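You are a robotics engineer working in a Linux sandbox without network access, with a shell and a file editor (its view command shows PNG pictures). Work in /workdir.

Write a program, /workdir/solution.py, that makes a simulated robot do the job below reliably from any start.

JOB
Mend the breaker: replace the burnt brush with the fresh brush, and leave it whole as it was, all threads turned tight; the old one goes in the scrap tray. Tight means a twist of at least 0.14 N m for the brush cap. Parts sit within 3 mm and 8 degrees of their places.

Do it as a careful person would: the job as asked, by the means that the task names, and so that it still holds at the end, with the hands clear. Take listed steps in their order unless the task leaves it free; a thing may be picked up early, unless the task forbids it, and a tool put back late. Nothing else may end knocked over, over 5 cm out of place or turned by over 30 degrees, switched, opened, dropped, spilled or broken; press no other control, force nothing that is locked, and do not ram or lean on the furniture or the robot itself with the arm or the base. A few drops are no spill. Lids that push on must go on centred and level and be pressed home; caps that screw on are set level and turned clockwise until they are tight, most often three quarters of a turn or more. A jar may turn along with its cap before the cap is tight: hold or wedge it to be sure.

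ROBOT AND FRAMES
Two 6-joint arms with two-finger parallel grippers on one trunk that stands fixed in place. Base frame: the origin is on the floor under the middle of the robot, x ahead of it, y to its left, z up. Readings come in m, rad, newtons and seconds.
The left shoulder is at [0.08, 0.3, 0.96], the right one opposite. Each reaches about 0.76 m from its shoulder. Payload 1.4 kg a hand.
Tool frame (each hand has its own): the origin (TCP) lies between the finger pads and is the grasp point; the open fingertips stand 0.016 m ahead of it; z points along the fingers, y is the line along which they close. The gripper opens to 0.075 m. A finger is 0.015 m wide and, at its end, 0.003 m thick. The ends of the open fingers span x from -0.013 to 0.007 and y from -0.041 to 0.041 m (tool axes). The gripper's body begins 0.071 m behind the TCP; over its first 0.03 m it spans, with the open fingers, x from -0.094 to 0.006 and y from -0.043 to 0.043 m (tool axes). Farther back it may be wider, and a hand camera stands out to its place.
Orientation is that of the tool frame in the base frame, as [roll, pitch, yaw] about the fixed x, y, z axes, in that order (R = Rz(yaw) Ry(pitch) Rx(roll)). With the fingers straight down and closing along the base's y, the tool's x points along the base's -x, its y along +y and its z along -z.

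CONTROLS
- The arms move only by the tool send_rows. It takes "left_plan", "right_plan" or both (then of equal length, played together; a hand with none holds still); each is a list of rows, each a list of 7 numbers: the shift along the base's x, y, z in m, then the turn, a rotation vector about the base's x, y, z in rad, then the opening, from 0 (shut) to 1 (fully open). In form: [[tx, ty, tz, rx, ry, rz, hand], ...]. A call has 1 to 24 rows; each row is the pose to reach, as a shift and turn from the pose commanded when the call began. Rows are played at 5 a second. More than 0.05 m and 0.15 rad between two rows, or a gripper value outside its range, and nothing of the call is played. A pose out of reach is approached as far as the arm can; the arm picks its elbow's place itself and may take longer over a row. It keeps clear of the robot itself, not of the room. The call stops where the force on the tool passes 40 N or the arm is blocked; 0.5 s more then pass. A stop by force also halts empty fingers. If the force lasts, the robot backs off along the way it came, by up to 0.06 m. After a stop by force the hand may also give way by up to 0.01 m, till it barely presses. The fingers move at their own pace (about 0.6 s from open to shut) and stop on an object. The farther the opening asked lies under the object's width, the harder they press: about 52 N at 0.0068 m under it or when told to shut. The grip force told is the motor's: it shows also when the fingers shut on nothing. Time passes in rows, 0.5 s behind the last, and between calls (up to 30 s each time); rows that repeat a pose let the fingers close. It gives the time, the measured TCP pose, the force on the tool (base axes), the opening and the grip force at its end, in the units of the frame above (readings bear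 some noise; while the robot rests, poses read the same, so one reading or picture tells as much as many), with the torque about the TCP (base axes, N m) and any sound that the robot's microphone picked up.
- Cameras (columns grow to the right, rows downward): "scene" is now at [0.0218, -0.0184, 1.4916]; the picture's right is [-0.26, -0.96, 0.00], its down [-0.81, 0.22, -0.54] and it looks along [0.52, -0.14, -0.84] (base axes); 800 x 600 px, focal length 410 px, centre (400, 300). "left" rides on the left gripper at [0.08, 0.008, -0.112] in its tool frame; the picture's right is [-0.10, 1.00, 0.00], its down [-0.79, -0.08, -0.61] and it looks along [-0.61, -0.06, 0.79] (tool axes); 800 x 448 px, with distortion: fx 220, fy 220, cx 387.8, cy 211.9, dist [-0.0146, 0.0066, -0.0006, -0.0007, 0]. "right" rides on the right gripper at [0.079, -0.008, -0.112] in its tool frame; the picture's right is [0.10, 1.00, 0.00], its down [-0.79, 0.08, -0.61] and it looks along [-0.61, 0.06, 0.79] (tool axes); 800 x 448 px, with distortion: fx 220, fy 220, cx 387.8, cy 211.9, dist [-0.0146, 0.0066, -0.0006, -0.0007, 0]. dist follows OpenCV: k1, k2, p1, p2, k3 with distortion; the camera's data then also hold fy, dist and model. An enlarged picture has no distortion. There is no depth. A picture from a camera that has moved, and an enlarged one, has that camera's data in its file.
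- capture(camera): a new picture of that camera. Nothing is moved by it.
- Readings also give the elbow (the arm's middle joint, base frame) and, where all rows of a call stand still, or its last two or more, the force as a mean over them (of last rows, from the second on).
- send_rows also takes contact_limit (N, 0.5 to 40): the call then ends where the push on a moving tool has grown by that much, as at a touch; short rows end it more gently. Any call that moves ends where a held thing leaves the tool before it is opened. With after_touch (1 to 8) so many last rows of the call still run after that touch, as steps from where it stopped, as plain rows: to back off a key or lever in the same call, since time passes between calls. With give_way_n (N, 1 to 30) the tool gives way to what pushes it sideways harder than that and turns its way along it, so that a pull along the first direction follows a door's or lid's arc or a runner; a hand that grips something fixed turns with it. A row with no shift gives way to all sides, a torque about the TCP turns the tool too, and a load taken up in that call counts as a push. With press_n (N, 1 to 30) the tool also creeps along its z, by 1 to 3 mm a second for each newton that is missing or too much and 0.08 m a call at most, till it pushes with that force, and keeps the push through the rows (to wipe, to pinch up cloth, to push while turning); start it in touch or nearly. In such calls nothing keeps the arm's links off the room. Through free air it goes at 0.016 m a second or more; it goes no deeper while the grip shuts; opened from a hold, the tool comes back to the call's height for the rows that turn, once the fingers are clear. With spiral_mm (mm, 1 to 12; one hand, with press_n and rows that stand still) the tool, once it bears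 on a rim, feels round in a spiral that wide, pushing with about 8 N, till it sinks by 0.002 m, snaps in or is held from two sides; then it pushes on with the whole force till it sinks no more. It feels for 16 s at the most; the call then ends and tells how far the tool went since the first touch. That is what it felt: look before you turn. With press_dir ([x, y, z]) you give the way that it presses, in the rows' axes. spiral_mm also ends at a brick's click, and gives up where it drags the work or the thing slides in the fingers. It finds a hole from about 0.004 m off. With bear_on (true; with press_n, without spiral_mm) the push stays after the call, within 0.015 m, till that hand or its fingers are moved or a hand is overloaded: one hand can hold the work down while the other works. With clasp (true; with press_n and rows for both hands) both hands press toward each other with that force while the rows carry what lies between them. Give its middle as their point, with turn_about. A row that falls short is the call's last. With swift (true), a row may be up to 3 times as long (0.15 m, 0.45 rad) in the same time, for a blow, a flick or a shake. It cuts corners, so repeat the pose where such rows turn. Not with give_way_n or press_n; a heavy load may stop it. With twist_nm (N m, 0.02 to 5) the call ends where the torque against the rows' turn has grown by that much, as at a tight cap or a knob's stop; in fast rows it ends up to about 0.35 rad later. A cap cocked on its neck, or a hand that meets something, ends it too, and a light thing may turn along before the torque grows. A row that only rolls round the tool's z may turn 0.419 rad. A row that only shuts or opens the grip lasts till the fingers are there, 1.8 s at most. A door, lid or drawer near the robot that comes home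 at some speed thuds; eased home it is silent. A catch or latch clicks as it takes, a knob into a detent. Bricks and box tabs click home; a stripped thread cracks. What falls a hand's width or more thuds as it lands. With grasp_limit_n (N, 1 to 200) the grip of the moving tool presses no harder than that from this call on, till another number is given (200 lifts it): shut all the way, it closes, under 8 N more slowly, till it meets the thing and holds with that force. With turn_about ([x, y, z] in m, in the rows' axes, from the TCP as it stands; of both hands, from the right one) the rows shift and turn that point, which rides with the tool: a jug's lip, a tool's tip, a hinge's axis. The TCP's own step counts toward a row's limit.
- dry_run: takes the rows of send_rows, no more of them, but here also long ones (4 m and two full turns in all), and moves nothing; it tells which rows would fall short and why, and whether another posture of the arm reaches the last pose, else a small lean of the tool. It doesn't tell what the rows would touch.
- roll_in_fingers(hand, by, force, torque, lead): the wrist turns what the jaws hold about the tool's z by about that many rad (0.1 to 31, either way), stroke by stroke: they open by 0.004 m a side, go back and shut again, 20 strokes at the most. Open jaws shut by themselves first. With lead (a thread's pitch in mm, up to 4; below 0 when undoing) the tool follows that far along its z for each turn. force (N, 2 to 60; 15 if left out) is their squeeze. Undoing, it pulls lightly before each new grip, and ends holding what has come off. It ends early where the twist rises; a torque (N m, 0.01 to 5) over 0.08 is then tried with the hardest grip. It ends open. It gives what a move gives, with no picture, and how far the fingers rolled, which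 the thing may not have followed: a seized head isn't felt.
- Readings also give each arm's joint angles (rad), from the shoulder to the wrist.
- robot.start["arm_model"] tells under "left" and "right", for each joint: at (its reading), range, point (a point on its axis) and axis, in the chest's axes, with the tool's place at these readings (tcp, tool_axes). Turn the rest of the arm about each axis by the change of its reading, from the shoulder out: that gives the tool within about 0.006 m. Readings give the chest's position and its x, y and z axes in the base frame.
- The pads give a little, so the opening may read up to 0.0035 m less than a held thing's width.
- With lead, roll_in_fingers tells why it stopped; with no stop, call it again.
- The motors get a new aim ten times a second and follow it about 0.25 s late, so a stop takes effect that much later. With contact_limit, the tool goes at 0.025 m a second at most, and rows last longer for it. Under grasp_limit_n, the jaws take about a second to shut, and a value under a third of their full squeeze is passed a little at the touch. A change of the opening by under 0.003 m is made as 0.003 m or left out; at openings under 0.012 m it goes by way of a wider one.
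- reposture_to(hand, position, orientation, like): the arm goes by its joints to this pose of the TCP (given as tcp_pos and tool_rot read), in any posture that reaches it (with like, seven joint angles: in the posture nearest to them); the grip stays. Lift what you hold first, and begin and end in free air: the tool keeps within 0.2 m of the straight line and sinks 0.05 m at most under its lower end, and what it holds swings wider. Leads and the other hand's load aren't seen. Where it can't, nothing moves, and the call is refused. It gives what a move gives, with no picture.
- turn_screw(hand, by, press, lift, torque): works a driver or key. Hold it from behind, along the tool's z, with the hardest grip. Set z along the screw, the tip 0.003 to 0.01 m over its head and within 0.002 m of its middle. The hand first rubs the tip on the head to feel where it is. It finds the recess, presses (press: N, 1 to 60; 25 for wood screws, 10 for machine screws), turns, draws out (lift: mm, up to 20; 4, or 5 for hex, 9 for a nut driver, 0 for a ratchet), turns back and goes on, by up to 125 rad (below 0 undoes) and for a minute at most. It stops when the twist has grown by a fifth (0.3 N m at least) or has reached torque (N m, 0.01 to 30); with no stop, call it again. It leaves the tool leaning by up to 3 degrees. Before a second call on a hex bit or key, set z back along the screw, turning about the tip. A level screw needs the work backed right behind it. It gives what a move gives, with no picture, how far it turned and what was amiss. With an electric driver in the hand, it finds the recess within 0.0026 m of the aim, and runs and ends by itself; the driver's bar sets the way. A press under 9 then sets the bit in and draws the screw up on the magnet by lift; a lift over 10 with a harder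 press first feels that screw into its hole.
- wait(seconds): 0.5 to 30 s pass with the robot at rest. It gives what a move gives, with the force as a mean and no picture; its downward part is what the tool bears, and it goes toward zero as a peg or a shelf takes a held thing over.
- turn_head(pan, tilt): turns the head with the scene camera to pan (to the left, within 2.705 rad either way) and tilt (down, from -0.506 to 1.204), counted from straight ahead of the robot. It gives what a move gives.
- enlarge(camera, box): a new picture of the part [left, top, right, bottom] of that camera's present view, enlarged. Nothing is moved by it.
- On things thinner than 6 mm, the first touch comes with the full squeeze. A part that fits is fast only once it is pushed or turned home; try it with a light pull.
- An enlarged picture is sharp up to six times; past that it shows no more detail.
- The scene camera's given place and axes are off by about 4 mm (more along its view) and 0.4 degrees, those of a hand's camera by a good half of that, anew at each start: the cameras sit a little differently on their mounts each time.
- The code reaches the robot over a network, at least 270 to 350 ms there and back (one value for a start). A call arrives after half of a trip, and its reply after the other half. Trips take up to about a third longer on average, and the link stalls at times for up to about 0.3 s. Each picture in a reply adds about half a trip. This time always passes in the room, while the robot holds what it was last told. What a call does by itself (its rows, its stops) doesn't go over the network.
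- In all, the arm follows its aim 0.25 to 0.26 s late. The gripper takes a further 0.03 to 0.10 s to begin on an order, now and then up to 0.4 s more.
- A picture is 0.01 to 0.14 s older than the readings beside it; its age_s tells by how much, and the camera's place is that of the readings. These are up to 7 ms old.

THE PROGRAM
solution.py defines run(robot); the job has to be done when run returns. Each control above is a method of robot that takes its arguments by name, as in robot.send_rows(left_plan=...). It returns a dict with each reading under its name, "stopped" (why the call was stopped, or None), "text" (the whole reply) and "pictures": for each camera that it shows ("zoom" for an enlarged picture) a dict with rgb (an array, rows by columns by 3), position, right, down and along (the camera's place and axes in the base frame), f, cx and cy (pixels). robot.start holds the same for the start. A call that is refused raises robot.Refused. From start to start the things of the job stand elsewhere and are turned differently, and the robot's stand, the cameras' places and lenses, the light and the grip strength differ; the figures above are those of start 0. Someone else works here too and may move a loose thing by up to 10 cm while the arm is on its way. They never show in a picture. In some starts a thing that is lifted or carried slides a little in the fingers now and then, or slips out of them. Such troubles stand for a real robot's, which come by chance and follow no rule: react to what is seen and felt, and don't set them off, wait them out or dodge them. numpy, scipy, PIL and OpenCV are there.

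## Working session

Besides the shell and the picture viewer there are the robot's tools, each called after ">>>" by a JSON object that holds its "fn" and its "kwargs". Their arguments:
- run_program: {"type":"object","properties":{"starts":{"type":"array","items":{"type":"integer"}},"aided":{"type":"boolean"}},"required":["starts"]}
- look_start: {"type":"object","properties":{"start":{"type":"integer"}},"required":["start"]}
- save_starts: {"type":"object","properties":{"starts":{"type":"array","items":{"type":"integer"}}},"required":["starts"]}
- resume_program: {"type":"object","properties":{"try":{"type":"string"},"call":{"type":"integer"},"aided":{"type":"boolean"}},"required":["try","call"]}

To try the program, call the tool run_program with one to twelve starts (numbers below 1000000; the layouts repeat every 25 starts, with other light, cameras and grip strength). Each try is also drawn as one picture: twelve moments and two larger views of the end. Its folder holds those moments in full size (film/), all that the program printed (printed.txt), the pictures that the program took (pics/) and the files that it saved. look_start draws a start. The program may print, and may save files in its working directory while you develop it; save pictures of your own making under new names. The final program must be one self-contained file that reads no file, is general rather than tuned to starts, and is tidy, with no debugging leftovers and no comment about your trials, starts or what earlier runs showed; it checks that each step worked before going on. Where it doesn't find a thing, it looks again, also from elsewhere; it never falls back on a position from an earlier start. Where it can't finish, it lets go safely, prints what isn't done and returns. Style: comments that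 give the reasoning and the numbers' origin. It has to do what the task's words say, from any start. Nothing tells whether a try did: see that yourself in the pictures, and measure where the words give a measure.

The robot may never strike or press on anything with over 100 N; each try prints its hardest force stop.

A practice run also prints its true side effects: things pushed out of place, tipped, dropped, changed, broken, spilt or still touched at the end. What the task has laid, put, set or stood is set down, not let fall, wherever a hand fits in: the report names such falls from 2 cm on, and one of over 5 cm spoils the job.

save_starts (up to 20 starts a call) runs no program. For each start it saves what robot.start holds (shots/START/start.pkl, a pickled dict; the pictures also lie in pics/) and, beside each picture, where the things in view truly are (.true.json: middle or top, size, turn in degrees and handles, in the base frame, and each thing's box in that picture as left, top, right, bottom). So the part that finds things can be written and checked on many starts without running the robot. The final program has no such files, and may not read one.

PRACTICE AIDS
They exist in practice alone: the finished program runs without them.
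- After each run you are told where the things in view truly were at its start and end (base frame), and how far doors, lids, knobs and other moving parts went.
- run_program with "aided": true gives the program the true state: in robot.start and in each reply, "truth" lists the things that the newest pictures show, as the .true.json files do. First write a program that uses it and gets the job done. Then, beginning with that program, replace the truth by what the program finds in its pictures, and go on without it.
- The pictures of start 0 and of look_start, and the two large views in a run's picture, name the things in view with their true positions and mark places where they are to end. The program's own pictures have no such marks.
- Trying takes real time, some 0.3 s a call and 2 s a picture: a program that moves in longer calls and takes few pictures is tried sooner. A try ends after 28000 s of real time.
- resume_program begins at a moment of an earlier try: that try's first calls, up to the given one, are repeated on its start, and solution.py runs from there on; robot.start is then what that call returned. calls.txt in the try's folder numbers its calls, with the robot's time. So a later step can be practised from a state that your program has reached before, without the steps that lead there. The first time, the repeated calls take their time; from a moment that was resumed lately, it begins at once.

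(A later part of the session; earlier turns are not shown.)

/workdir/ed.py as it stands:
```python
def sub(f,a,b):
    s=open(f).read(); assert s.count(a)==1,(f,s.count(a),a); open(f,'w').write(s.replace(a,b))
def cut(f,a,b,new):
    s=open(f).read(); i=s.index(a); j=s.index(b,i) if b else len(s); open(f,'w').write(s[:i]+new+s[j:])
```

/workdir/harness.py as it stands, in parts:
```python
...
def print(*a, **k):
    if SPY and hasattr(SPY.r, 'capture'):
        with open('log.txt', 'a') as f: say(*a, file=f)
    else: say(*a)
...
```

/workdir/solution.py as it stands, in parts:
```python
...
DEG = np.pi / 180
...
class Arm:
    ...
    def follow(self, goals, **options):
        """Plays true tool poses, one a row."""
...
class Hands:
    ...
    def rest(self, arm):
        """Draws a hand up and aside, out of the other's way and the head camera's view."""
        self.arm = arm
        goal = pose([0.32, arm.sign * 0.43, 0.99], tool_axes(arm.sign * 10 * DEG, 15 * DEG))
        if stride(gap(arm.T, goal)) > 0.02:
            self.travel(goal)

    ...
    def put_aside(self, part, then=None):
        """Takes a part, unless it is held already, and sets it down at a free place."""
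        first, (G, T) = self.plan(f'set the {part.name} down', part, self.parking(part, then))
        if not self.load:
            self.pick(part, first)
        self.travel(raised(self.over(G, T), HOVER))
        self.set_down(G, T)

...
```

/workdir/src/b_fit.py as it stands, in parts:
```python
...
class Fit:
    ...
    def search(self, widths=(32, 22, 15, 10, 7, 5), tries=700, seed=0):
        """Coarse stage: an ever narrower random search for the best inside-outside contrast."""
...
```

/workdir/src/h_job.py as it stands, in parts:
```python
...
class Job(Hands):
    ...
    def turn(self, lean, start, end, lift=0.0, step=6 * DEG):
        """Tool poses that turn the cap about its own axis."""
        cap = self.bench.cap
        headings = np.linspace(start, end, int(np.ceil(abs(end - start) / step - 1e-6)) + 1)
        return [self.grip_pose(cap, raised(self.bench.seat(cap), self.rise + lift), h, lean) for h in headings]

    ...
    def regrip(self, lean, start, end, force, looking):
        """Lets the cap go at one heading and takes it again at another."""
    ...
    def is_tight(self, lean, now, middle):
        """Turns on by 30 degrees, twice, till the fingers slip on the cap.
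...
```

>>> {"fn": "run_program", "kwargs": {"starts": [52003,88102,88104,88105,88106,88107,88109,88110,88111,88116,88117,88119], "aided": true}}

```text
start 52003: the program ran to its end; ended at 686 s after 371 calls; force stops 0; side effects: none; picture: runs/046_start52003/film.png
truly, at the start (base frame, m): fresh brush middle [0.485, 0.02, 0.765], turned -81.0 degrees; brush cover middle [0.443, 0.155, 0.866], turned -81.0 degrees; scrap top [0.307, 0.156, 0.744], turned -46.0 degrees; scrap tray middle [0.307, 0.156, 0.754], turned -46.0 degrees; red tray middle [0.326, 0.476, 0.758], turned -81.0 degrees; brush leaflet middle [0.633, 0.28, 0.873], turned -89.0 degrees
truly, at the end (base frame, m): fresh brush middle [0.443, 0.155, 0.854], turned -81.0 degrees; brush cover middle [0.443, 0.155, 0.866], turned -81.0 degrees; burnt brush middle [0.305, 0.158, 0.766], turned -50.0 degrees; scrap top [0.307, 0.156, 0.744], turned -46.0 degrees; red tray middle [0.326, 0.476, 0.758], turned -81.0 degrees; scrap tray middle [0.307, 0.156, 0.754], turned -46.0 degrees; brush leaflet middle [0.633, 0.28, 0.873], turned -89.0 degrees
ALL DONE [] 371 683.9

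start 88102: the program ran to its end; ended at 707 s after 395 calls; force stops 0; side effects: none; picture: runs/046_start88102/film.png
truly, at the start (base frame, m): fresh brush middle [0.485, -0.08, 0.765], turned -81.0 degrees; brush cover middle [0.443, 0.055, 0.866], turned -81.0 degrees; scrap top [0.351, -0.075, 0.744], turned -84.0 degrees; red tray middle [0.326, 0.376, 0.758], turned -81.0 degrees; scrap tray middle [0.351, -0.075, 0.754], turned -84.0 degrees; brush leaflet middle [0.664, 0.109, 0.873], turned -80.0 degrees
truly, at the end (base frame, m): fresh brush middle [0.443, 0.055, 0.854], turned -82.0 degrees; brush cover middle [0.443, 0.055, 0.866], turned -81.0 degrees; burnt brush middle [0.351, -0.076, 0.766], turned -80.0 degrees; scrap top [0.351, -0.076, 0.744], turned -84.0 degrees; red tray middle [0.326, 0.376, 0.758], turned -81.0 degrees; scrap tray middle [0.351, -0.076, 0.754], turned -84.0 degrees
ALL DONE [] 395 705.2

start 88104: the program ran to its end; ended at 703 s after 370 calls; force stops 0; side effects: none; picture: runs/046_start88104/film.png
truly, at the start (base frame, m): fresh brush middle [0.535, -0.03, 0.765], turned -81.0 degrees; brush cover middle [0.493, 0.105, 0.866], turned -81.0 degrees; scrap top [0.405, -0.039, 0.744], turned -52.0 degrees; red tray middle [0.376, 0.426, 0.758], turned -81.0 degrees; scrap tray middle [0.405, -0.039, 0.754], turned -52.0 degrees; brush leaflet middle [0.697, 0.148, 0.873], turned -78.0 degrees
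truly, at the end (base frame, m): fresh brush middle [0.493, 0.105, 0.854], turned -81.0 degrees; brush cover middle [0.493, 0.105, 0.866], turned -81.0 degrees; burnt brush middle [0.404, -0.041, 0.766], turned -80.0 degrees; scrap top [0.405, -0.039, 0.744], turned -52.0 degrees; red tray middle [0.376, 0.426, 0.758], turned -81.0 degrees
ALL DONE [] 370 700.9

start 88105: the program ran to its end; ended at 730 s after 396 calls; force stops 0; side effects: none; picture: runs/046_start88105/film.png
truly, at the start (base frame, m): fresh brush middle [0.485, -0.08, 0.765], turned -81.0 degrees; brush cover middle [0.443, 0.055, 0.866], turned -81.0 degrees; scrap top [0.32, -0.104, 0.744], turned -76.0 degrees; red tray middle [0.326, 0.376, 0.758], turned -81.0 degrees; scrap tray middle [0.32, -0.104, 0.754], turned -76.0 degrees; brush leaflet middle [0.644, 0.163, 0.873], turned -79.0 degrees
truly, at the end (base frame, m): fresh brush middle [0.442, 0.056, 0.854], turned -81.0 degrees; brush cover middle [0.443, 0.055, 0.866], turned -83.0 degrees; burnt brush middle [0.32, -0.104, 0.766], turned -130.0 degrees; scrap top [0.32, -0.104, 0.744], turned -76.0 degrees; red tray middle [0.326, 0.376, 0.758], turned -81.0 degrees; scrap tray middle [0.32, -0.104, 0.754], turned -76.0 degrees; brush leaflet middle [0.644, 0.163, 0.873], turned -79.0 degrees
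ALL DONE [] 396 727.6
While trying to take the cover off: the cover has slipped out of the fingers

start 88106: the program ran to its end; ended at 742 s after 407 calls; force stops 0; side effects: none; picture: runs/046_start88106/film.png
truly, at the start (base frame, m): fresh brush middle [0.485, -0.13, 0.765], turned -81.0 degrees; brush cover middle [0.443, 0.005, 0.866], turned -81.0 degrees; scrap top [0.324, -0.061, 0.744], turned 76.0 degrees; red tray middle [0.326, 0.326, 0.758], turned -81.0 degrees; scrap tray middle [0.324, -0.061, 0.754], turned 76.0 degrees; brush leaflet middle [0.684, 0.065, 0.873], turned -77.0 degrees
truly, at the end (base frame, m): fresh brush middle [0.443, 0.005, 0.854], turned -81.0 degrees; brush cover middle [0.443, 0.005, 0.866], turned -81.0 degrees; burnt brush middle [0.325, -0.062, 0.766], turned -90.0 degrees; scrap top [0.324, -0.061, 0.744], turned 76.0 degrees; red tray middle [0.326, 0.326, 0.758], turned -81.0 degrees; scrap tray middle [0.324, -0.061, 0.754], turned 76.0 degrees
ALL DONE [] 407 739.8

start 88107: the program ran to its end; ended at 738 s after 410 calls; force stops 0; side effects: none; picture: runs/046_start88107/film.png
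truly, at the start (base frame, m): fresh brush middle [0.485, -0.13, 0.765], turned -81.0 degrees; brush cover middle [0.443, 0.005, 0.866], turned -81.0 degrees; scrap top [0.33, -0.149, 0.744], turned -73.0 degrees; red tray middle [0.326, 0.326, 0.758], turned -81.0 degrees; scrap tray middle [0.33, -0.149, 0.754], turned -73.0 degrees; brush leaflet middle [0.627, 0.129, 0.873], turned -94.0 degrees
truly, at the end (base frame, m): fresh brush middle [0.443, 0.005, 0.854], turned -81.0 degrees; brush cover middle [0.443, 0.005, 0.866], turned -81.0 degrees; burnt brush middle [0.333, -0.154, 0.766], turned -121.0 degrees; scrap top [0.33, -0.149, 0.744], turned -73.0 degrees; red tray middle [0.326, 0.326, 0.758], turned -81.0 degrees; scrap tray middle [0.33, -0.149, 0.754], turned -73.0 degrees; brush leaflet middle [0.627, 0.129, 0.873], turned -94.0 degrees
ALL DONE [] 410 735.7

start 88109: the program ran to its end; ended at 709 s after 405 calls; force stops 0; side effects: none; picture: runs/046_start88109/film.png
truly, at the start (base frame, m): fresh brush middle [0.485, -0.18, 0.765], turned -81.0 degrees; brush cover middle [0.443, -0.045, 0.866], turned -81.0 degrees; scrap top [0.321, -0.138, 0.744], turned -161.0 degrees; red tray middle [0.326, 0.276, 0.758], turned -81.0 degrees; scrap tray middle [0.321, -0.138, 0.754], turned -161.0 degrees; brush leaflet middle [0.661, 0.087, 0.873], turned -81.0 degrees
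truly, at the end (base frame, m): fresh brush middle [0.443, -0.044, 0.854], turned -81.0 degrees; brush cover middle [0.443, -0.045, 0.866], turned -81.0 degrees; burnt brush middle [0.317, -0.137, 0.766], turned -81.0 degrees; scrap top [0.321, -0.138, 0.744], turned -161.0 degrees; red tray middle [0.326, 0.276, 0.758], turned -81.0 degrees; scrap tray middle [0.321, -0.138, 0.754], turned -161.0 degrees
ALL DONE [] 405 707.6

start 88110: the program ran to its end; ended at 744 s after 402 calls; force stops 0; side effects: none; picture: runs/046_start88110/film.png
truly, at the start (base frame, m): fresh brush middle [0.485, -0.08, 0.765], turned -81.0 degrees; brush cover middle [0.443, 0.055, 0.866], turned -81.0 degrees; scrap top [0.291, 0.047, 0.744], turned 129.0 degrees; red tray middle [0.326, 0.376, 0.758], turned -81.0 degrees; scrap tray middle [0.291, 0.047, 0.754], turned 129.0 degrees; brush leaflet middle [0.696, 0.122, 0.873], turned -75.0 degrees
truly, at the end (base frame, m): fresh brush middle [0.443, 0.055, 0.854], turned -81.0 degrees; brush cover middle [0.443, 0.055, 0.866], turned -81.0 degrees; burnt brush middle [0.291, 0.047, 0.766], turned -40.0 degrees; scrap top [0.291, 0.047, 0.744], turned 129.0 degrees; red tray middle [0.326, 0.376, 0.758], turned -81.0 degrees
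ALL DONE [] 402 742.5

start 88111: the program ran to its end; ended at 724 s after 393 calls; force stops 0; side effects: none; picture: runs/046_start88111/film.png
truly, at the start (base frame, m): fresh brush middle [0.485, -0.13, 0.765], turned -81.0 degrees; brush cover middle [0.443, 0.005, 0.866], turned -81.0 degrees; scrap top [0.314, -0.073, 0.744], turned 156.0 degrees; red tray middle [0.326, 0.326, 0.758], turned -81.0 degrees; scrap tray middle [0.314, -0.073, 0.754], turned 156.0 degrees; brush leaflet middle [0.682, 0.089, 0.873], turned -67.0 degrees
truly, at the end (base frame, m): fresh brush middle [0.443, 0.005, 0.854], turned -81.0 degrees; brush cover middle [0.443, 0.005, 0.866], turned -81.0 degrees; burnt brush middle [0.314, -0.076, 0.766], turned -141.0 degrees; scrap top [0.314, -0.073, 0.744], turned 156.0 degrees; red tray middle [0.326, 0.326, 0.758], turned -81.0 degrees; scrap tray middle [0.314, -0.073, 0.754], turned 156.0 degrees
ALL DONE [] 393 721.9

start 88116: the program ran to its end; ended at 717 s after 373 calls; force stops 0; side effects: none; picture: runs/046_start88116/film.png
truly, at the start (base frame, m): fresh brush middle [0.485, -0.03, 0.765], turned -81.0 degrees; brush cover middle [0.443, 0.105, 0.866], turned -81.0 degrees; scrap top [0.377, -0.019, 0.744], turned 14.0 degrees; red tray middle [0.326, 0.426, 0.758], turned -81.0 degrees; brush leaflet middle [0.676, 0.173, 0.873], turned -83.0 degrees; scrap tray middle [0.377, -0.019, 0.754], turned 14.0 degrees
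truly, at the end (base frame, m): fresh brush middle [0.443, 0.105, 0.854], turned -81.0 degrees; brush cover middle [0.443, 0.105, 0.866], turned -81.0 degrees; burnt brush middle [0.376, -0.02, 0.766], turned -81.0 degrees; scrap top [0.377, -0.019, 0.744], turned 14.0 degrees; red tray middle [0.326, 0.426, 0.758], turned -81.0 degrees
ALL DONE [] 373 715.0

start 88117: the program ran to its end; ended at 660 s after 357 calls; force stops 0; side effects: none; picture: runs/046_start88117/film.png
truly, at the start (base frame, m): fresh brush middle [0.485, 0.02, 0.765], turned -81.0 degrees; brush cover middle [0.443, 0.155, 0.866], turned -81.0 degrees; scrap top [0.351, 0.055, 0.744], turned -153.0 degrees; red tray middle [0.326, 0.476, 0.758], turned -81.0 degrees; brush leaflet middle [0.668, 0.237, 0.873], turned -83.0 degrees; scrap tray middle [0.351, 0.055, 0.754], turned -153.0 degrees
truly, at the end (base frame, m): fresh brush middle [0.443, 0.155, 0.854], turned -81.0 degrees; brush cover middle [0.443, 0.155, 0.866], turned -86.0 degrees; burnt brush middle [0.351, 0.053, 0.766], turned -80.0 degrees; scrap top [0.351, 0.055, 0.744], turned -153.0 degrees; red tray middle [0.326, 0.476, 0.758], turned -81.0 degrees; brush leaflet middle [0.668, 0.237, 0.873], turned -83.0 degrees
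ALL DONE [] 357 658.3

start 88119: the program ran to its end; ended at 709 s after 386 calls; force stops 0; side effects: none; picture: runs/046_start88119/film.png
truly, at the start (base frame, m): fresh brush middle [0.485, -0.18, 0.765], turned -81.0 degrees; brush cover middle [0.443, -0.045, 0.866], turned -81.0 degrees; scrap top [0.337, -0.216, 0.744], turned -48.0 degrees; red tray middle [0.326, 0.276, 0.758], turned -81.0 degrees; scrap tray middle [0.337, -0.216, 0.754], turned -48.0 degrees; brush leaflet middle [0.691, 0.071, 0.873], turned -69.0 degrees
truly, at the end (base frame, m): brush cover middle [0.443, -0.045, 0.866], turned -81.0 degrees; burnt brush middle [0.338, -0.217, 0.766], turned -80.0 degrees; scrap top [0.337, -0.216, 0.744], turned -48.0 degrees; red tray middle [0.326, 0.276, 0.758], turned -81.0 degrees; scrap tray middle [0.337, -0.216, 0.754], turned -48.0 degrees
ALL DONE [] 386 706.6
```

```bash
cd /workdir && grep -n -B4 -A14 "While trying" runs/046_start88105/log.txt | cut -c1-190; grep -h "cover:" runs/046_start88117/log.txt | grep -o "cover moved.*" | cut -c1-130; grep -h "look.*moved" runs/04[356]_*/log.txt | python3 -c "
import sys,re,numpy as np
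for l in sys.stdin:
    for m in re.finditer(r'\| ([a-z ]+) moved \[([^\]]*)\]\[([^\]]*)\]',l):
        a=np.array(m[2].split(),float); b=np.array(m[3].split(),float)
        if m[1] not in ('scrap tray','block') and (abs(a).max()>4 or abs(b).max()>4): print(m[1],a,b)
" | head -30
```

```text
10-   [20] look left q=0.95 try 0/1 d=[-1.9  1.  -1.4][ 0.1 -0.4  0. ] motor:266/0.95 cover:92/0.99 | cover moved [0.  0.  0.4][0.  0.  0.3] vs truth [0.  0.  0.4] tilt 0.0/0 yaw -81/-81.0
11-   [22] look left q=0.94 try 0/1 d=[0.1 0.3 0.3][ 0.1 -0.1  0. ] motor:252/0.94 cover:99/0.98 | cover moved [-0.1  0.   0.1][ 0.   0.  -0.2] vs truth [-0.1  0.   0.5] tilt 0.0/0 yaw -81/-
12-   [26] NOTE ['heard: pop']
13-   [31] NOTE ['stopped in row 6 (left hand): the held thing left the tool; the commanded pose is now the measured one']
14:While trying to take the cover off: the cover has slipped out of the fingers
15-   find scene scrap tray False 1.0  vs truth [-0.3  0.7 -0. ] tilt 0.0/0 yaw 104/-76.0
16-   find scene cover True 1.0  vs truth [0.2 0.7 0.1] tilt 0.0/0 yaw -152/-153.0
17-      shares [1.0, 0.74, 0.42, 0.42, 0.41] 30 3s
18-   find scene fresh brush False 0.96  vs truth [-2.2 -0.2 -0.2] tilt 0.0/0 yaw 97/-81.0
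19-=== checkpoint take_the_cover_off at call 43 t=60
20-   find scene scrap tray False 1.0  vs truth [-0.2  0.7 -0. ] tilt 0.0/0 yaw 104/-76.0
21-   find scene cover False 1.0  vs truth [0.3 0.7 0.1] tilt 0.0/0 yaw -152/-153.0
22-   find scene fresh brush False 0.95  vs truth [-2.2 -0.1 -0.2] tilt 0.0/0 yaw 97/-81.0
23-plan unscrew the cap left h9/l15 15
24-   [52] look left q=0.99 try 0/1 d=[-0.4  0.9  0.2][ 0.1 -0.1  0. ] motor:232/0.99 cap:84/0.99 | cap moved [ 0.3 -0.1  0.3][-0.  -0.  -0.1] vs truth [ 0.3 -0.1  0.3] tilt 0.0/0 yaw -81/-8
25-   [54] look left q=0.98 try 0/1 d=[-0.   0.3  0. ][-0.  -0.1  0. ] motor:248/0.99 cap:90/0.98 | cap moved [ 0.1 -0.1 -0.2][-0.  -0.   0.1] vs truth [ 0.4 -0.1  0.1] tilt 0.1/0 yaw -81/-8
26-[64] regrip 40 t=97 left p=[424.6  53.3 875.4] head 28.7 lean 15.2 F=[ 4.6 -3.4  1.3] T=[21. 31. -1.] w=33.0 lag=[ 0.1 -0.8  1.  -0.8 -0.7  0.4]
27-   [66] look left q=0.89 try 0/1 d=[-0.4 -0.2 -0.1][ 0.  -0.1 -0.1] motor:279/0.89 cap:101/1.00 | cap moved [0.3 0.  0. ][ 0.1 -0.  -0.3] vs truth [0.3 0.  0.4] tilt 0.1/0 yaw -82/-31.0
28-   [68] look left q=0.95 try 0/1 d=[-0.3  0.9 -0.1][ 0.1 -0.   0. ] motor:161/0.96 cap:101/0.95 | cap moved [ 0.1 -0.3 -0.1][-0.   0.  -0.1] vs truth [ 0.4 -0.3  0.3] tilt 0.0/0 yaw -82/-
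cover moved [-0.2  0.   0.4][ 0.   0.  -0.1] vs truth [-0.2  0.   0.4] tilt 0.0/0 yaw -81/-81.0
cover moved [-0.1 -0.   0.2][ 0.   0.  -0.1] vs truth [-0.3  0.   0.6] tilt 0.0/0 yaw -81/-81.0
cover moved [-0.9  0.9  0.6][ 0.7  0.2 -0. ] vs truth [-0.   0.1  1.4] tilt 0.8/1 yaw -151/-156.0
cover moved [-0.3 -0.8  0.4][0.  0.  0.2] vs truth [-0.7 -0.6  0.5] tilt 0.1/0 yaw -151/-156.0
cover moved [-0.2  0.2  0.3][0.  0.  0.3] vs truth [-0.9 -0.5  0.8] tilt 0.1/0 yaw -150/-156.0
cover moved [-0.3 -0.1  0.1][-0.1  0.2  0. ] vs truth [-0.4  0.3  0.2] tilt 0.1/0 yaw -80/-86.0
cover moved [-0.1  0.1  0. ][-0.  -0.4  0.1] vs truth [-0.2  0.3  0.1] tilt 0.5/0 yaw -80/-86.0
cover moved [-0.3 -0.   0.3][0.  0.  0.1] vs truth [-0.3 -0.   0.3] tilt 0.0/0 yaw -81/-86.0
cover [ 0.3  0.8 -5.4] [ 0.4 -0.4 -0. ]
cover [10.2 95.6  0.9] [-0.   0.2  2.2]
```

```bash
cd /workdir && cat src/*.py > solution.py && python3 -c "
import ast;s=open('solution.py').read();ast.parse(s);print(len(s.split(chr(10))),max(map(len,s.split(chr(10)))))" && grep -n "truth\|open(\|pickle\|SPY\|say(" solution.py; grep -n -B3 "^# -----" solution.py | grep -c "^[0-9]*-$"; sed -n '/^# ---------------------------------------------------------------- the job/,$p' solution.py
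```

```text
1782 118
16
# ---------------------------------------------------------------- the job

CAP_RISE, PITCH = 0.005, 0.0017     # the cap rises that far over its three turns of thread
MOST_TURN = 30.0                    # those three turns, and half as much again for slip
LIGHT_SQUEEZE = 20                  # newtons: the pads then slip on the cap at about 0.3 N m
MOST_PRESS = 0.075                  # the soft arm gives 0.4 N a millimetre; push fits take up to 30 N


class Job(Hands):
    """Each step goes by where the parts are, so that it can be taken up again after a mishap."""

    def is_fitted(self, part):
        part.require()
        return part is not self.load and self.bench.is_on_motor(part)

    # -- turning the cap

    def sweep(self, arm, hold, ease):
        """A wish for plan: the lean and the headings, up to 120 degrees, for turning the cap."""
        cap, T, lean = self.bench.cap, self.bench.seat(self.bench.cap), upright_lean(hold)
        best, run = [], []
        for heading in self.bench.broadside + DEG * np.arange(-80, 81, 10):
            works = self.works(arm, cap, T, self.grip_pose(cap, T, heading, lean), ease)
            run = run + [heading] if works else []
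            best = max(best, run, key=len)
        best = best[max(len(best) - 13, 0) // 2:][:13]
        return (lean, best[0], best[-1]) if len(best) > 9 * ease else None

    @property
    def rise(self):
        """How far the cap stands over its seat."""
        return np.clip(self.bench.cap.point()[2] - TABLE - CAP_SEAT, 0, CAP_RISE)

    def turn(self, lean, start, end, lift=0.0, step=6 * DEG):
        """Tool poses that turn the cap about its own axis."""
        cap = self.bench.cap
        headings = np.linspace(start, end, int(np.ceil(abs(end - start) / step - 1e-6)) + 1)
        return [self.grip_pose(cap, raised(self.bench.seat(cap), self.rise + lift), h, lean) for h in headings]

    def follow_thread(self, angle):
        """Reckons the cap's height after a turn, counted anticlockwise."""
        cap = self.bench.cap
        cap.T = raised(self.bench.seat(cap), self.rise + PITCH * angle / (2 * np.pi))

    def regrip(self, lean, start, end, force, looking):
        """Lets the cap go at one heading and takes it again at another."""
        arm, cap = self.arm, self.bench.cap
        self.let_go(cap)
        if looking:
            self.look({cap: ON_MOTOR})
        arm.follow(self.turn(lean, start, end, step=7 * DEG))
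        if looking:
            self.look({cap: ON_MOTOR})
        G = self.turn(lean, end, end)[0]
        if norm(gap(arm.T, G)[:3]) > 2.5 * MM:
            arm.settle(G, 2.5 * MM)
        self.pinch(cap, force)

    def is_tight(self, lean, now, middle):
        """Turns on by 30 degrees, twice, till the fingers slip on the cap.

        A running cap reads under 0.1 N m, the wrist's friction of 0.05 included; so a reading of
        0.24 is well over the 0.14 asked for. A light squeeze slips before the thread can strip.
        """
        arm, force, proofs = self.arm, LIGHT_SQUEEZE, 0
        while proofs < 2 and force < 40:
            self.regrip(lean, now, middle + 15 * DEG, force, looking=True)
            now = middle - 15 * DEG
            poses = self.turn(lean, middle + 15 * DEG, now, -0.003, 2 * DEG)
            arm.follow(poses[1:] + poses[-1:] * 3, free=False)
            if arm.torque[2] < 0.14:
                break
            proofs, force = (proofs + 1, force) if arm.torque[2] > 0.24 else (proofs, force + 4)
        return proofs == 2

    # -- the steps

    def take_the_cover_off(self):
        cover = self.bench.cover
        if self.load or self.is_fitted(cover):
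            self.put_aside(cover)

    def unscrew_the_cap(self):
        cap = self.bench.cap
        if self.is_fitted(cap):
            _, (lean, first, last), _ = self.plan('unscrew the cap', cap, self.sweep, self.parking(cap))
            arm, start = self.arm, (first + last) / 2
            self.close_in(cap, self.turn(lean, start, start)[0])
            self.pinch(cap, cap.squeeze)
            for stroke in range(int(MOST_TURN / (last - first))):
                hold = inv(arm.T) @ cap.T
                self.follow_thread(last - start)
                poses = self.turn(lean, start, last)
                arm.follow(poses[1:], free=False)
                # A light pull, about 7 N, tells whether the thread still holds.
                arm.follow(line(poses[-1], raised(poses[-1], 0.014), 0.004), free=False)
                if (arm.T @ hold)[2, 3] > TABLE + CAP_SEAT + CAP_RISE + 0.005:
                    arm.held, arm.hold = cap, hold
                    arm.move(raised(poses[-1], 0.035), 0.008)
                    break
                arm.follow(poses[-1:], free=False)
                self.regrip(lean, last, first, cap.squeeze, looking=stroke % 4 == 0)
                start = first
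            else:
                raise Trouble('the cap does not come off')
        if self.load:
            self.put_aside(cap)

    def scrap_the_burnt_brush(self):
        burnt, tray = self.bench.burnt, self.bench.tray
        if not self.load and self.bench.is_scrapped():
            return
        tray.require()
        middle = tray.point()
        rest = burnt.resting(middle + UP * TRAY_FLOOR, np.eye(3) if stands(burnt.T) else burnt.T[:3, :3])
        G = self.fetch(burnt, 'scrap the burnt brush', self.placing(burnt, spun(rest, middle, 36)))
        T = min(spun(rest, middle, 36), key=lambda T: stride(gap(T, G @ self.arm.hold)))
        self.travel(raised(self.over(G, T), HOVER))
        self.see(tray)
        self.set_down(G, pose(tray.point() - middle) @ T)
        self.see(burnt)
        if not self.bench.is_scrapped():
            raise Trouble('the burnt brush is not in the tray')

    def fit_the_fresh_brush(self):
        fresh, depth = self.bench.fresh, MOUTH - BRUSH_SEAT
        T = self.bench.seat(fresh)
        G = self.fetch(fresh, 'fit the fresh brush', self.placing(fresh, spun(T, T[:3, 3], 2)))
        self.fit_on(G, depth, depth, 0.005)
        if self.leave(fresh, T) > 0.002:
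            raise Trouble('the fresh brush is not down in its slot')

    def screw_the_cap_on(self):
        cap, T = self.bench.cap, self.bench.seat(self.bench.cap)
        if not self.is_fitted(cap):
            G = self.fetch(cap, 'put the cap on', self.placing(cap, spun(T, T[:3, 3], 36)))
            # The sprung brush stands 25 mm over the cap's seat.
            self.fit_on(G, 0.026, MOUTH - CAP_SEAT, CAP_RISE + 0.003)
            self.leave(cap, raised(T, CAP_RISE))
        _, (lean, last, first) = self.plan('screw the cap on', cap, self.sweep)
        arm = self.arm
        now = middle = (first + last) / 2
        self.close_in(cap, self.turn(lean, middle, middle)[0])
        for stroke in range(int(MOST_TURN / (first - last))):
            self.regrip(lean, now, first, LIGHT_SQUEEZE, looking=stroke % 4 == 0)
            # Aiming 3 mm low keeps a push of about 2 N on the thread.
            stopped = arm.follow(self.turn(lean, first, last, -0.003)[1:], free=False, twist_nm=0.2)
            now = first + gap(self.grip_pose(cap, T, first, lean), arm.T)[5]
            self.follow_thread(now - first)
            if stopped or arm.torque[2] > 0.2:
                if self.is_tight(lean, now, middle):
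                    break
                now = middle - 15 * DEG
        else:
            raise Trouble('the cap does not come tight')
        arm.play([arm.q], free=False)
        self.leave(cap, cap.T)
        if self.rise > 0.0015:
            self.unscrew_the_cap()
            raise Trouble('the cap came tight before it was down')

    def press_the_cover_on(self):
        cover, T = self.bench.cover, self.bench.seat(self.bench.cover)

        def as_it_was(arm, hold, ease):
            """The cover gets its old turn back, unless that is hard to reach."""
            return self.placing(cover, [T] if ease > 0.5 else spun(T, T[:3, 3], 36))(arm, hold, ease)

        G = self.fetch(cover, 'put the cover on', as_it_was)
        arm = self.arm
        arm.snapped = False
        # The cap stands 35 mm over the cover's seat.
        self.fit_on(G, 0.036, CAP_SEAT - COVER_SEAT, 0.007)
        # The push grows by about 3 N a step, till the microphone hears the cover snap.
        home, depth = self.over(G, T), 0.0
        while not arm.snapped and depth < MOST_PRESS:
            depth += 0.008
            arm.follow(line(raised(home, 0.008 - depth), raised(home, -depth), 0.002), free=False)
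        arm.follow(line(raised(home, -depth), home, 0.01), free=False)
        if not arm.snapped:
            raise Trouble('the cover does not snap home')
        if self.leave(cover, T) > 0.002:
            raise Trouble('the cover is not down on its seat')

    # -- the whole

    def attempt(self, step):
        """Does a step, taking it up again after a mishap. Returns the last trouble if it fails."""
        trouble = None
        for _ in range(5):
            try:
                if trouble:
                    self.back_off()
                self.look_round()
                return step()
            except (Trouble, self.bench.robot.Refused) as error:
                trouble = error
                print(f'While trying to {step_name(step)}: {trouble}')
        return trouble

    def clear_off(self):
        """Leaves the hands empty and away from the work."""
        if self.load:
            self.put_aside(self.load)
            self.rest(self.arm)

    def mend(self):
        """Returns the steps that are not done."""
        steps = [self.take_the_cover_off, self.unscrew_the_cap, self.scrap_the_burnt_brush,
                 self.fit_the_fresh_brush, self.screw_the_cap_on, self.press_the_cover_on]
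        undone = []
        for k, step in enumerate(steps):
            if self.attempt(step):
                undone.append(step)
                self.attempt(self.clear_off)
                # Once the burnt brush is out of the slot, the breaker can be mended without scrapping it.
                if step != self.scrap_the_burnt_brush or self.load or self.bench.is_on_motor(self.bench.burnt):
                    return undone + steps[k + 1:]
        self.attempt(self.clear_off)
        return undone


def step_name(step):
    return step.__name__.replace('_', ' ')


def run(robot):
    undone = Job(robot).mend()
    if undone:
        print('Not done:', ', '.join(map(step_name, undone)))
    else:
        print('Done: fresh brush in, cap tight, cover home, burnt brush in the scrap tray.')
```

```bash
cd /workdir && python3 - <<'E'
import glob,re,numpy as np
run=[];proof=[]
for f in sorted(glob.glob('runs/04[356]_*/log.txt')):
    L=[l for l in open(f) if re.search(r'regrip (2\d|3\d) ',l)]
    v=[(float(re.search(r'head (\S+)',l)[1]),float(re.search(r'T=\[([^\]]*)\]',l)[1].split()[2])) for l in L]
    run+=[t for h,t in v[1:-3]]; proof.append(v[-1][1])
print('running',np.percentile(run,[0,5,50,95,99,100]),len(run)); print('first proof',sorted(proof))
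E
```

```text
running [-22.   2.   6.   9.  10.  12.] 308
first proof [20.0, 23.0, 23.0, 24.0, 25.0, 26.0, 26.0, 26.0, 26.0, 28.0, 28.0, 28.0, 29.0, 29.0, 30.0, 30.0, 31.0, 31.0, 32.0, 33.0, 33.0, 34.0, 34.0, 35.0, 36.0, 36.0, 36.0, 37.0, 39.0, 39.0, 40.0, 41.0, 42.0, 43.0, 43.0, 45.0]
```

```bash
cd /workdir && python3 - <<'E'
from ed import *
H='src/h_job.py'
cut(H,'    def is_tight(self','    # -- the steps','''    def is_tight(self, lean, now, middle):
        """Turns on by 30 degrees, so that the fingers slip on the cap, till the twist has sufficed twice.

        The squeeze is raised only as far as needed: a light one slips before the thread can strip.
        """
        arm, force, proofs = self.arm, LIGHT_SQUEEZE, []
        while len(proofs) < 2 and force < 2 * LIGHT_SQUEEZE:
            self.regrip(lean, now, middle + 15 * DEG, force, looking=True)
            now = middle - 15 * DEG
            poses = self.turn(lean, middle + 15 * DEG, now, -0.003, 2 * DEG)
            arm.follow(poses[1:] + poses[-1:] * 3, free=False)
            if arm.torque[2] < TIGHT:       # it still runs
                break
            if arm.torque[2] > TIGHT + RUNNING:
                proofs.append(arm.torque[2])
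            else:
                force += 4
        if len(proofs) == 2:
            print(f'The cap stands a twist of {min(proofs):.2f} N m, as read at the wrist.')
        return len(proofs) == 2

''')
sub(H,"LIGHT_SQUEEZE = 20 ","""TIGHT = 0.14                        # N m, as the job asks
RUNNING = 0.12                      # the most that a loose cap reads, largely the wrist's own friction
LIGHT_SQUEEZE = 20 """)
sub(H,"""            # Aiming 3 mm low keeps a push of about 2 N on the thread.
""","""            # Aiming 3 mm low keeps a push of about 2 N on the thread; 0.2 N m is safely over RUNNING.
""")
sub(H,"""            self.put_aside(self.load)
            self.rest(self.arm)
""","""            self.put_aside(self.load)
        self.rest(self.arm)
""")
E
cat src/*.py > solution.py; awk 'length>120' solution.py; python3 -c "import solution; print('ok')"; rm -rf runs/043_* runs/045_*; md5sum solution.py
```

```text
ok
7be40f9655741b9d2c4ab55e7d92a368  solution.py
```

>>> {"fn": "run_program", "kwargs": {"starts": [20,21,22,23,24]}}

```text
start 20: the program ran to its end; ended at 755 s after 412 calls; force stops 0; side effects: none; picture: runs/047_start20/film.png
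truly, at the start (base frame, m): fresh brush middle [0.485, -0.08, 0.765], turned -81.0 degrees; brush cover middle [0.443, 0.055, 0.866], turned -81.0 degrees; scrap top [0.277, -0.001, 0.744], turned -91.0 degrees; red tray middle [0.326, 0.376, 0.758], turned -81.0 degrees; brush leaflet middle [0.672, 0.173, 0.873], turned -80.0 degrees; scrap tray middle [0.277, -0.001, 0.754], turned -91.0 degrees
truly, at the end (base frame, m): fresh brush middle [0.443, 0.055, 0.854], turned -81.0 degrees; brush cover middle [0.443, 0.055, 0.866], turned -76.0 degrees; burnt brush middle [0.276, 0.0, 0.766], turned -161.0 degrees; scrap top [0.277, -0.001, 0.744], turned -91.0 degrees; red tray middle [0.326, 0.376, 0.758], turned -81.0 degrees
The cap stands a twist of 0.27 N m, as read at the wrist.
Done: fresh brush in, cap tight, cover home, burnt brush in the scrap tray.

start 21: the program ran to its end; ended at 738 s after 382 calls; force stops 0; side effects: none; picture: runs/047_start21/film.png
truly, at the start (base frame, m): fresh brush middle [0.435, -0.18, 0.765], turned -81.0 degrees; brush cover middle [0.393, -0.045, 0.866], turned -81.0 degrees; scrap top [0.331, -0.2, 0.744], turned -62.0 degrees; scrap tray middle [0.331, -0.2, 0.754], turned -62.0 degrees; red tray middle [0.276, 0.276, 0.758], turned -81.0 degrees; brush leaflet middle [0.57, 0.08, 0.873], turned -93.0 degrees
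truly, at the end (base frame, m): fresh brush middle [0.393, -0.045, 0.854], turned -82.0 degrees; brush cover middle [0.393, -0.045, 0.866], turned -81.0 degrees; burnt brush middle [0.333, -0.201, 0.766], turned -80.0 degrees; scrap top [0.331, -0.2, 0.744], turned -62.0 degrees; red tray middle [0.276, 0.276, 0.758], turned -81.0 degrees; scrap tray middle [0.331, -0.2, 0.754], turned -62.0 degrees
The cap stands a twist of 0.38 N m, as read at the wrist.
Done: fresh brush in, cap tight, cover home, burnt brush in the scrap tray.

start 22: the program ran to its end; ended at 666 s after 357 calls; force stops 0; side effects: none; picture: runs/047_start22/film.png
truly, at the start (base frame, m): fresh brush middle [0.485, 0.02, 0.765], turned -81.0 degrees; brush cover middle [0.443, 0.155, 0.866], turned -81.0 degrees; scrap top [0.388, 0.019, 0.744], turned 44.0 degrees; red tray middle [0.326, 0.476, 0.758], turned -81.0 degrees; brush leaflet middle [0.681, 0.292, 0.873], turned -72.0 degrees; scrap tray middle [0.388, 0.019, 0.754], turned 44.0 degrees
truly, at the end (base frame, m): fresh brush middle [0.443, 0.155, 0.854], turned -81.0 degrees; brush cover middle [0.443, 0.155, 0.866], turned -80.0 degrees; burnt brush middle [0.388, 0.019, 0.766], turned -80.0 degrees; scrap top [0.388, 0.019, 0.744], turned 44.0 degrees; red tray middle [0.326, 0.476, 0.758], turned -81.0 degrees; brush leaflet middle [0.681, 0.292, 0.873], turned -72.0 degrees
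The cap stands a twist of 0.35 N m, as read at the wrist.
Done: fresh brush in, cap tight, cover home, burnt brush in the scrap tray.

start 23: the program ran to its end; ended at 721 s after 389 calls; force stops 0; side effects: none; picture: runs/047_start23/film.png
truly, at the start (base frame, m): fresh brush middle [0.485, -0.03, 0.765], turned -81.0 degrees; brush cover middle [0.443, 0.105, 0.866], turned -81.0 degrees; scrap top [0.389, -0.048, 0.744], turned 88.0 degrees; red tray middle [0.326, 0.426, 0.758], turned -81.0 degrees; scrap tray middle [0.389, -0.048, 0.754], turned 88.0 degrees; brush leaflet middle [0.707, 0.199, 0.873], turned -72.0 degrees
truly, at the end (base frame, m): fresh brush middle [0.443, 0.105, 0.854], turned -81.0 degrees; brush cover middle [0.443, 0.105, 0.866], turned -77.0 degrees; burnt brush middle [0.389, -0.049, 0.766], turned -81.0 degrees; scrap top [0.389, -0.048, 0.744], turned 88.0 degrees; red tray middle [0.326, 0.426, 0.758], turned -81.0 degrees
The cap stands a twist of 0.31 N m, as read at the wrist.
Done: fresh brush in, cap tight, cover home, burnt brush in the scrap tray.

start 24: the program ran to its end; ended at 665 s after 366 calls; force stops 0; side effects: none; picture: runs/047_start24/film.png
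truly, at the start (base frame, m): fresh brush middle [0.485, -0.03, 0.765], turned -81.0 degrees; brush cover middle [0.443, 0.105, 0.866], turned -81.0 degrees; scrap top [0.311, 0.034, 0.744], turned 141.0 degrees; red tray middle [0.326, 0.426, 0.758], turned -81.0 degrees; scrap tray middle [0.311, 0.034, 0.754], turned 141.0 degrees; brush leaflet middle [0.714, 0.192, 0.873], turned -73.0 degrees
truly, at the end (base frame, m): fresh brush middle [0.443, 0.105, 0.854], turned -81.0 degrees; brush cover middle [0.443, 0.105, 0.866], turned -81.0 degrees; burnt brush middle [0.312, 0.033, 0.766], turned -80.0 degrees; scrap top [0.311, 0.034, 0.744], turned 141.0 degrees; red tray middle [0.326, 0.426, 0.758], turned -81.0 degrees
The cap stands a twist of 0.27 N m, as read at the wrist.
Done: fresh brush in, cap tight, cover home, burnt brush in the scrap tray.
```

View /workdir/runs/047_start21/film.png

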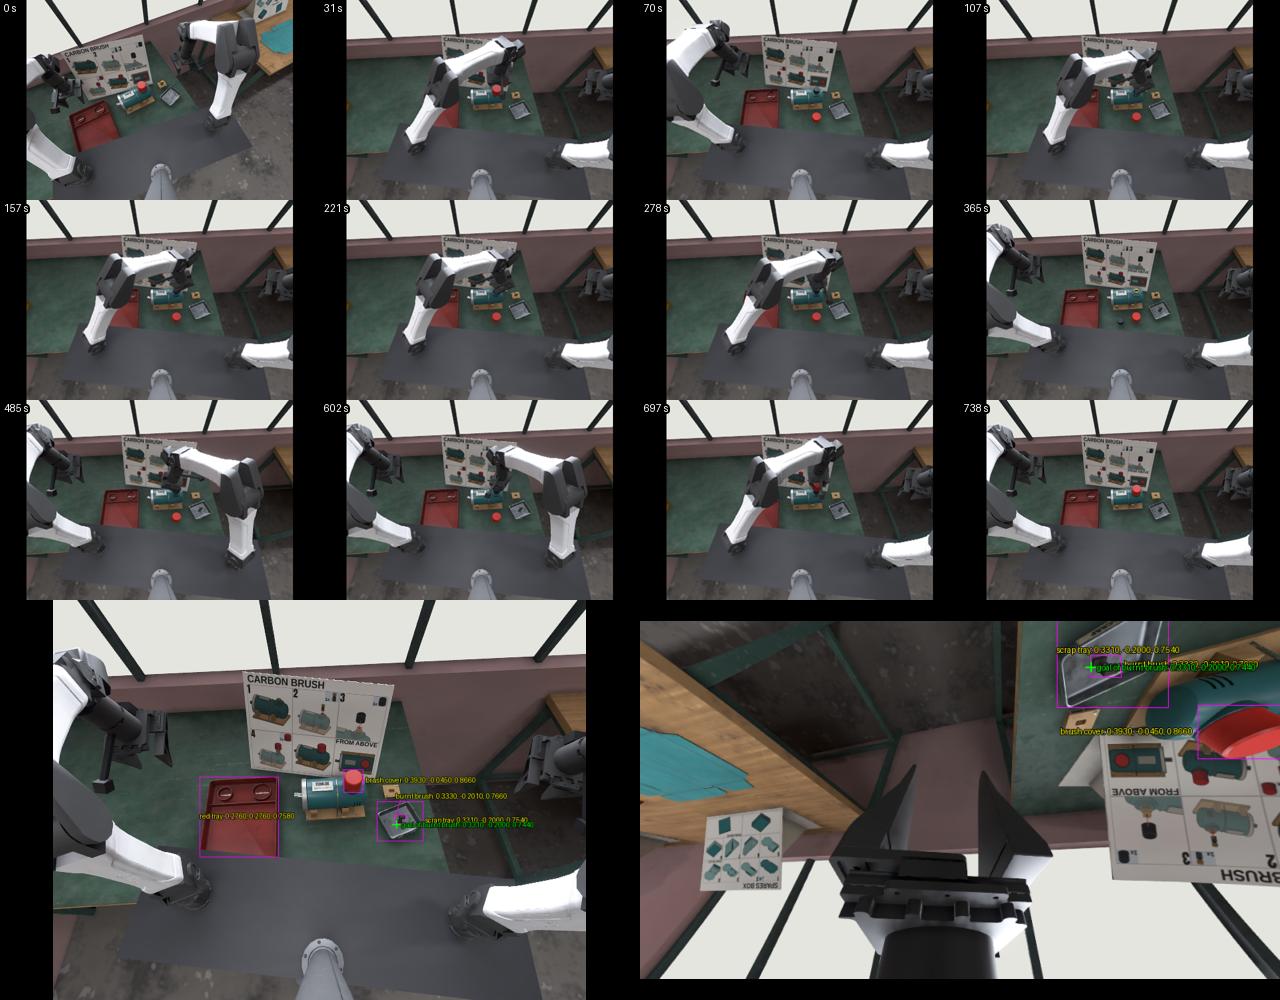

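>>> {"fn": "run_program", "kwargs": {"starts": [600121,600203,600310,600414,600520,600608,600725]}}

```text
start 600121: the program ran to its end; ended at 726 s after 402 calls; force stops 0; side effects: none; picture: runs/048_start600121/film.png
truly, at the start (base frame, m): fresh brush middle [0.435, -0.18, 0.765], turned -81.0 degrees; brush cover middle [0.393, -0.045, 0.866], turned -81.0 degrees; scrap top [0.331, -0.2, 0.744], turned -62.0 degrees; scrap tray middle [0.331, -0.2, 0.754], turned -62.0 degrees; red tray middle [0.276, 0.276, 0.758], turned -81.0 degrees; brush leaflet middle [0.57, 0.08, 0.873], turned -93.0 degrees
truly, at the end (base frame, m): fresh brush middle [0.394, -0.045, 0.854], turned -81.0 degrees; brush cover middle [0.393, -0.045, 0.866], turned -81.0 degrees; burnt brush middle [0.332, -0.199, 0.766], turned -80.0 degrees; scrap top [0.331, -0.2, 0.744], turned -62.0 degrees; red tray middle [0.276, 0.276, 0.758], turned -81.0 degrees; scrap tray middle [0.331, -0.2, 0.754], turned -62.0 degrees
The cap stands a twist of 0.38 N m, as read at the wrist.
Done: fresh brush in, cap tight, cover home, burnt brush in the scrap tray.

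start 600203: the program ran to its end; ended at 659 s after 358 calls; force stops 0; side effects: none; picture: runs/048_start600203/film.png
truly, at the start (base frame, m): fresh brush middle [0.485, 0.02, 0.765], turned -81.0 degrees; brush cover middle [0.443, 0.155, 0.866], turned -81.0 degrees; scrap top [0.307, 0.156, 0.744], turned -46.0 degrees; scrap tray middle [0.307, 0.156, 0.754], turned -46.0 degrees; red tray middle [0.326, 0.476, 0.758], turned -81.0 degrees; brush leaflet middle [0.633, 0.28, 0.873], turned -89.0 degrees
truly, at the end (base frame, m): fresh brush middle [0.444, 0.155, 0.854], turned -81.0 degrees; brush cover middle [0.443, 0.155, 0.866], turned -81.0 degrees; burnt brush middle [0.307, 0.157, 0.766], turned -50.0 degrees; scrap top [0.307, 0.156, 0.744], turned -46.0 degrees; red tray middle [0.326, 0.476, 0.758], turned -81.0 degrees; scrap tray middle [0.307, 0.156, 0.754], turned -46.0 degrees; brush leaflet middle [0.633, 0.28, 0.873], turned -89.0 degrees
The cap stands a twist of 0.28 N m, as read at the wrist.
Done: fresh brush in, cap tight, cover home, burnt brush in the scrap tray.

start 600310: the program ran to its end; ended at 731 s after 410 calls; force stops 0; side effects: none; picture: runs/048_start600310/film.png
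truly, at the start (base frame, m): fresh brush middle [0.485, -0.08, 0.765], turned -81.0 degrees; brush cover middle [0.443, 0.055, 0.866], turned -81.0 degrees; scrap top [0.291, 0.047, 0.744], turned 129.0 degrees; red tray middle [0.326, 0.376, 0.758], turned -81.0 degrees; scrap tray middle [0.291, 0.047, 0.754], turned 129.0 degrees; brush leaflet middle [0.696, 0.122, 0.873], turned -75.0 degrees
truly, at the end (base frame, m): fresh brush middle [0.442, 0.056, 0.854], turned -81.0 degrees; brush cover middle [0.443, 0.055, 0.866], turned -89.0 degrees; burnt brush middle [0.292, 0.048, 0.766], turned -40.0 degrees; scrap top [0.291, 0.047, 0.744], turned 129.0 degrees; red tray middle [0.326, 0.376, 0.758], turned -81.0 degrees
The cap stands a twist of 0.32 N m, as read at the wrist.
Done: fresh brush in, cap tight, cover home, burnt brush in the scrap tray.

start 600414: the program ran to its end; ended at 692 s after 362 calls; force stops 0; side effects: none; picture: runs/048_start600414/film.png
truly, at the start (base frame, m): fresh brush middle [0.485, -0.03, 0.765], turned -81.0 degrees; brush cover middle [0.443, 0.105, 0.866], turned -81.0 degrees; scrap top [0.323, -0.037, 0.744], turned -58.0 degrees; red tray middle [0.326, 0.426, 0.758], turned -81.0 degrees; brush leaflet middle [0.654, 0.149, 0.873], turned -80.0 degrees; scrap tray middle [0.323, -0.037, 0.754], turned -58.0 degrees
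truly, at the end (base frame, m): fresh brush middle [0.444, 0.105, 0.854], turned -81.0 degrees; brush cover middle [0.443, 0.105, 0.866], turned -81.0 degrees; burnt brush middle [0.323, -0.039, 0.766], turned -81.0 degrees; scrap top [0.323, -0.037, 0.744], turned -58.0 degrees; red tray middle [0.326, 0.426, 0.758], turned -81.0 degrees
The cap stands a twist of 0.27 N m, as read at the wrist.
Done: fresh brush in, cap tight, cover home, burnt brush in the scrap tray.

start 600520: the program ran to its end; ended at 724 s after 409 calls; force stops 0; side effects: none; picture: runs/048_start600520/film.png
truly, at the start (base frame, m): fresh brush middle [0.485, -0.08, 0.765], turned -81.0 degrees; brush cover middle [0.443, 0.055, 0.866], turned -81.0 degrees; scrap top [0.277, -0.001, 0.744], turned -91.0 degrees; red tray middle [0.326, 0.376, 0.758], turned -81.0 degrees; brush leaflet middle [0.672, 0.173, 0.873], turned -80.0 degrees; scrap tray middle [0.277, -0.001, 0.754], turned -91.0 degrees
truly, at the end (base frame, m): fresh brush middle [0.443, 0.055, 0.854], turned -81.0 degrees; brush cover middle [0.443, 0.055, 0.866], turned -80.0 degrees; burnt brush middle [0.277, -0.002, 0.766], turned -149.0 degrees; scrap top [0.277, -0.001, 0.744], turned -91.0 degrees; red tray middle [0.326, 0.376, 0.758], turned -81.0 degrees
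The cap stands a twist of 0.28 N m, as read at the wrist.
Done: fresh brush in, cap tight, cover home, burnt brush in the scrap tray.

start 600608: the program ran to its end; ended at 706 s after 373 calls; force stops 0; side effects: none; picture: runs/048_start600608/film.png
truly, at the start (base frame, m): fresh brush middle [0.535, -0.03, 0.765], turned -81.0 degrees; brush cover middle [0.493, 0.105, 0.866], turned -81.0 degrees; scrap top [0.427, -0.035, 0.744], turned -26.0 degrees; red tray middle [0.376, 0.426, 0.758], turned -81.0 degrees; scrap tray middle [0.427, -0.035, 0.754], turned -26.0 degrees; brush leaflet middle [0.725, 0.201, 0.873], turned -78.0 degrees
truly, at the end (base frame, m): fresh brush middle [0.493, 0.105, 0.854], turned -81.0 degrees; brush cover middle [0.493, 0.105, 0.866], turned -81.0 degrees; burnt brush middle [0.427, -0.035, 0.766], turned -80.0 degrees; scrap top [0.427, -0.035, 0.744], turned -26.0 degrees; red tray middle [0.376, 0.426, 0.758], turned -81.0 degrees
The cap stands a twist of 0.34 N m, as read at the wrist.
Done: fresh brush in, cap tight, cover home, burnt brush in the scrap tray.

start 600725: the program ran to its end; ended at 779 s after 418 calls; force stops 0; side effects: none; picture: runs/048_start600725/film.png
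truly, at the start (base frame, m): fresh brush middle [0.435, -0.08, 0.765], turned -81.0 degrees; brush cover middle [0.393, 0.055, 0.866], turned -81.0 degrees; scrap top [0.288, -0.063, 0.744], turned -75.0 degrees; red tray middle [0.276, 0.376, 0.758], turned -81.0 degrees; scrap tray middle [0.288, -0.063, 0.754], turned -75.0 degrees; brush leaflet middle [0.622, 0.11, 0.873], turned -85.0 degrees
truly, at the end (base frame, m): fresh brush middle [0.392, 0.056, 0.854], turned -81.0 degrees; brush cover middle [0.393, 0.055, 0.866], turned -94.0 degrees; burnt brush middle [0.29, -0.065, 0.766], turned -150.0 degrees; scrap top [0.288, -0.063, 0.744], turned -75.0 degrees; red tray middle [0.276, 0.376, 0.758], turned -81.0 degrees; scrap tray middle [0.288, -0.063, 0.754], turned -75.0 degrees
While trying to take the cover off: the cover has slipped out of the fingers
The cap stands a twist of 0.27 N m, as read at the wrist.
Done: fresh brush in, cap tight, cover home, burnt brush in the scrap tray.
```

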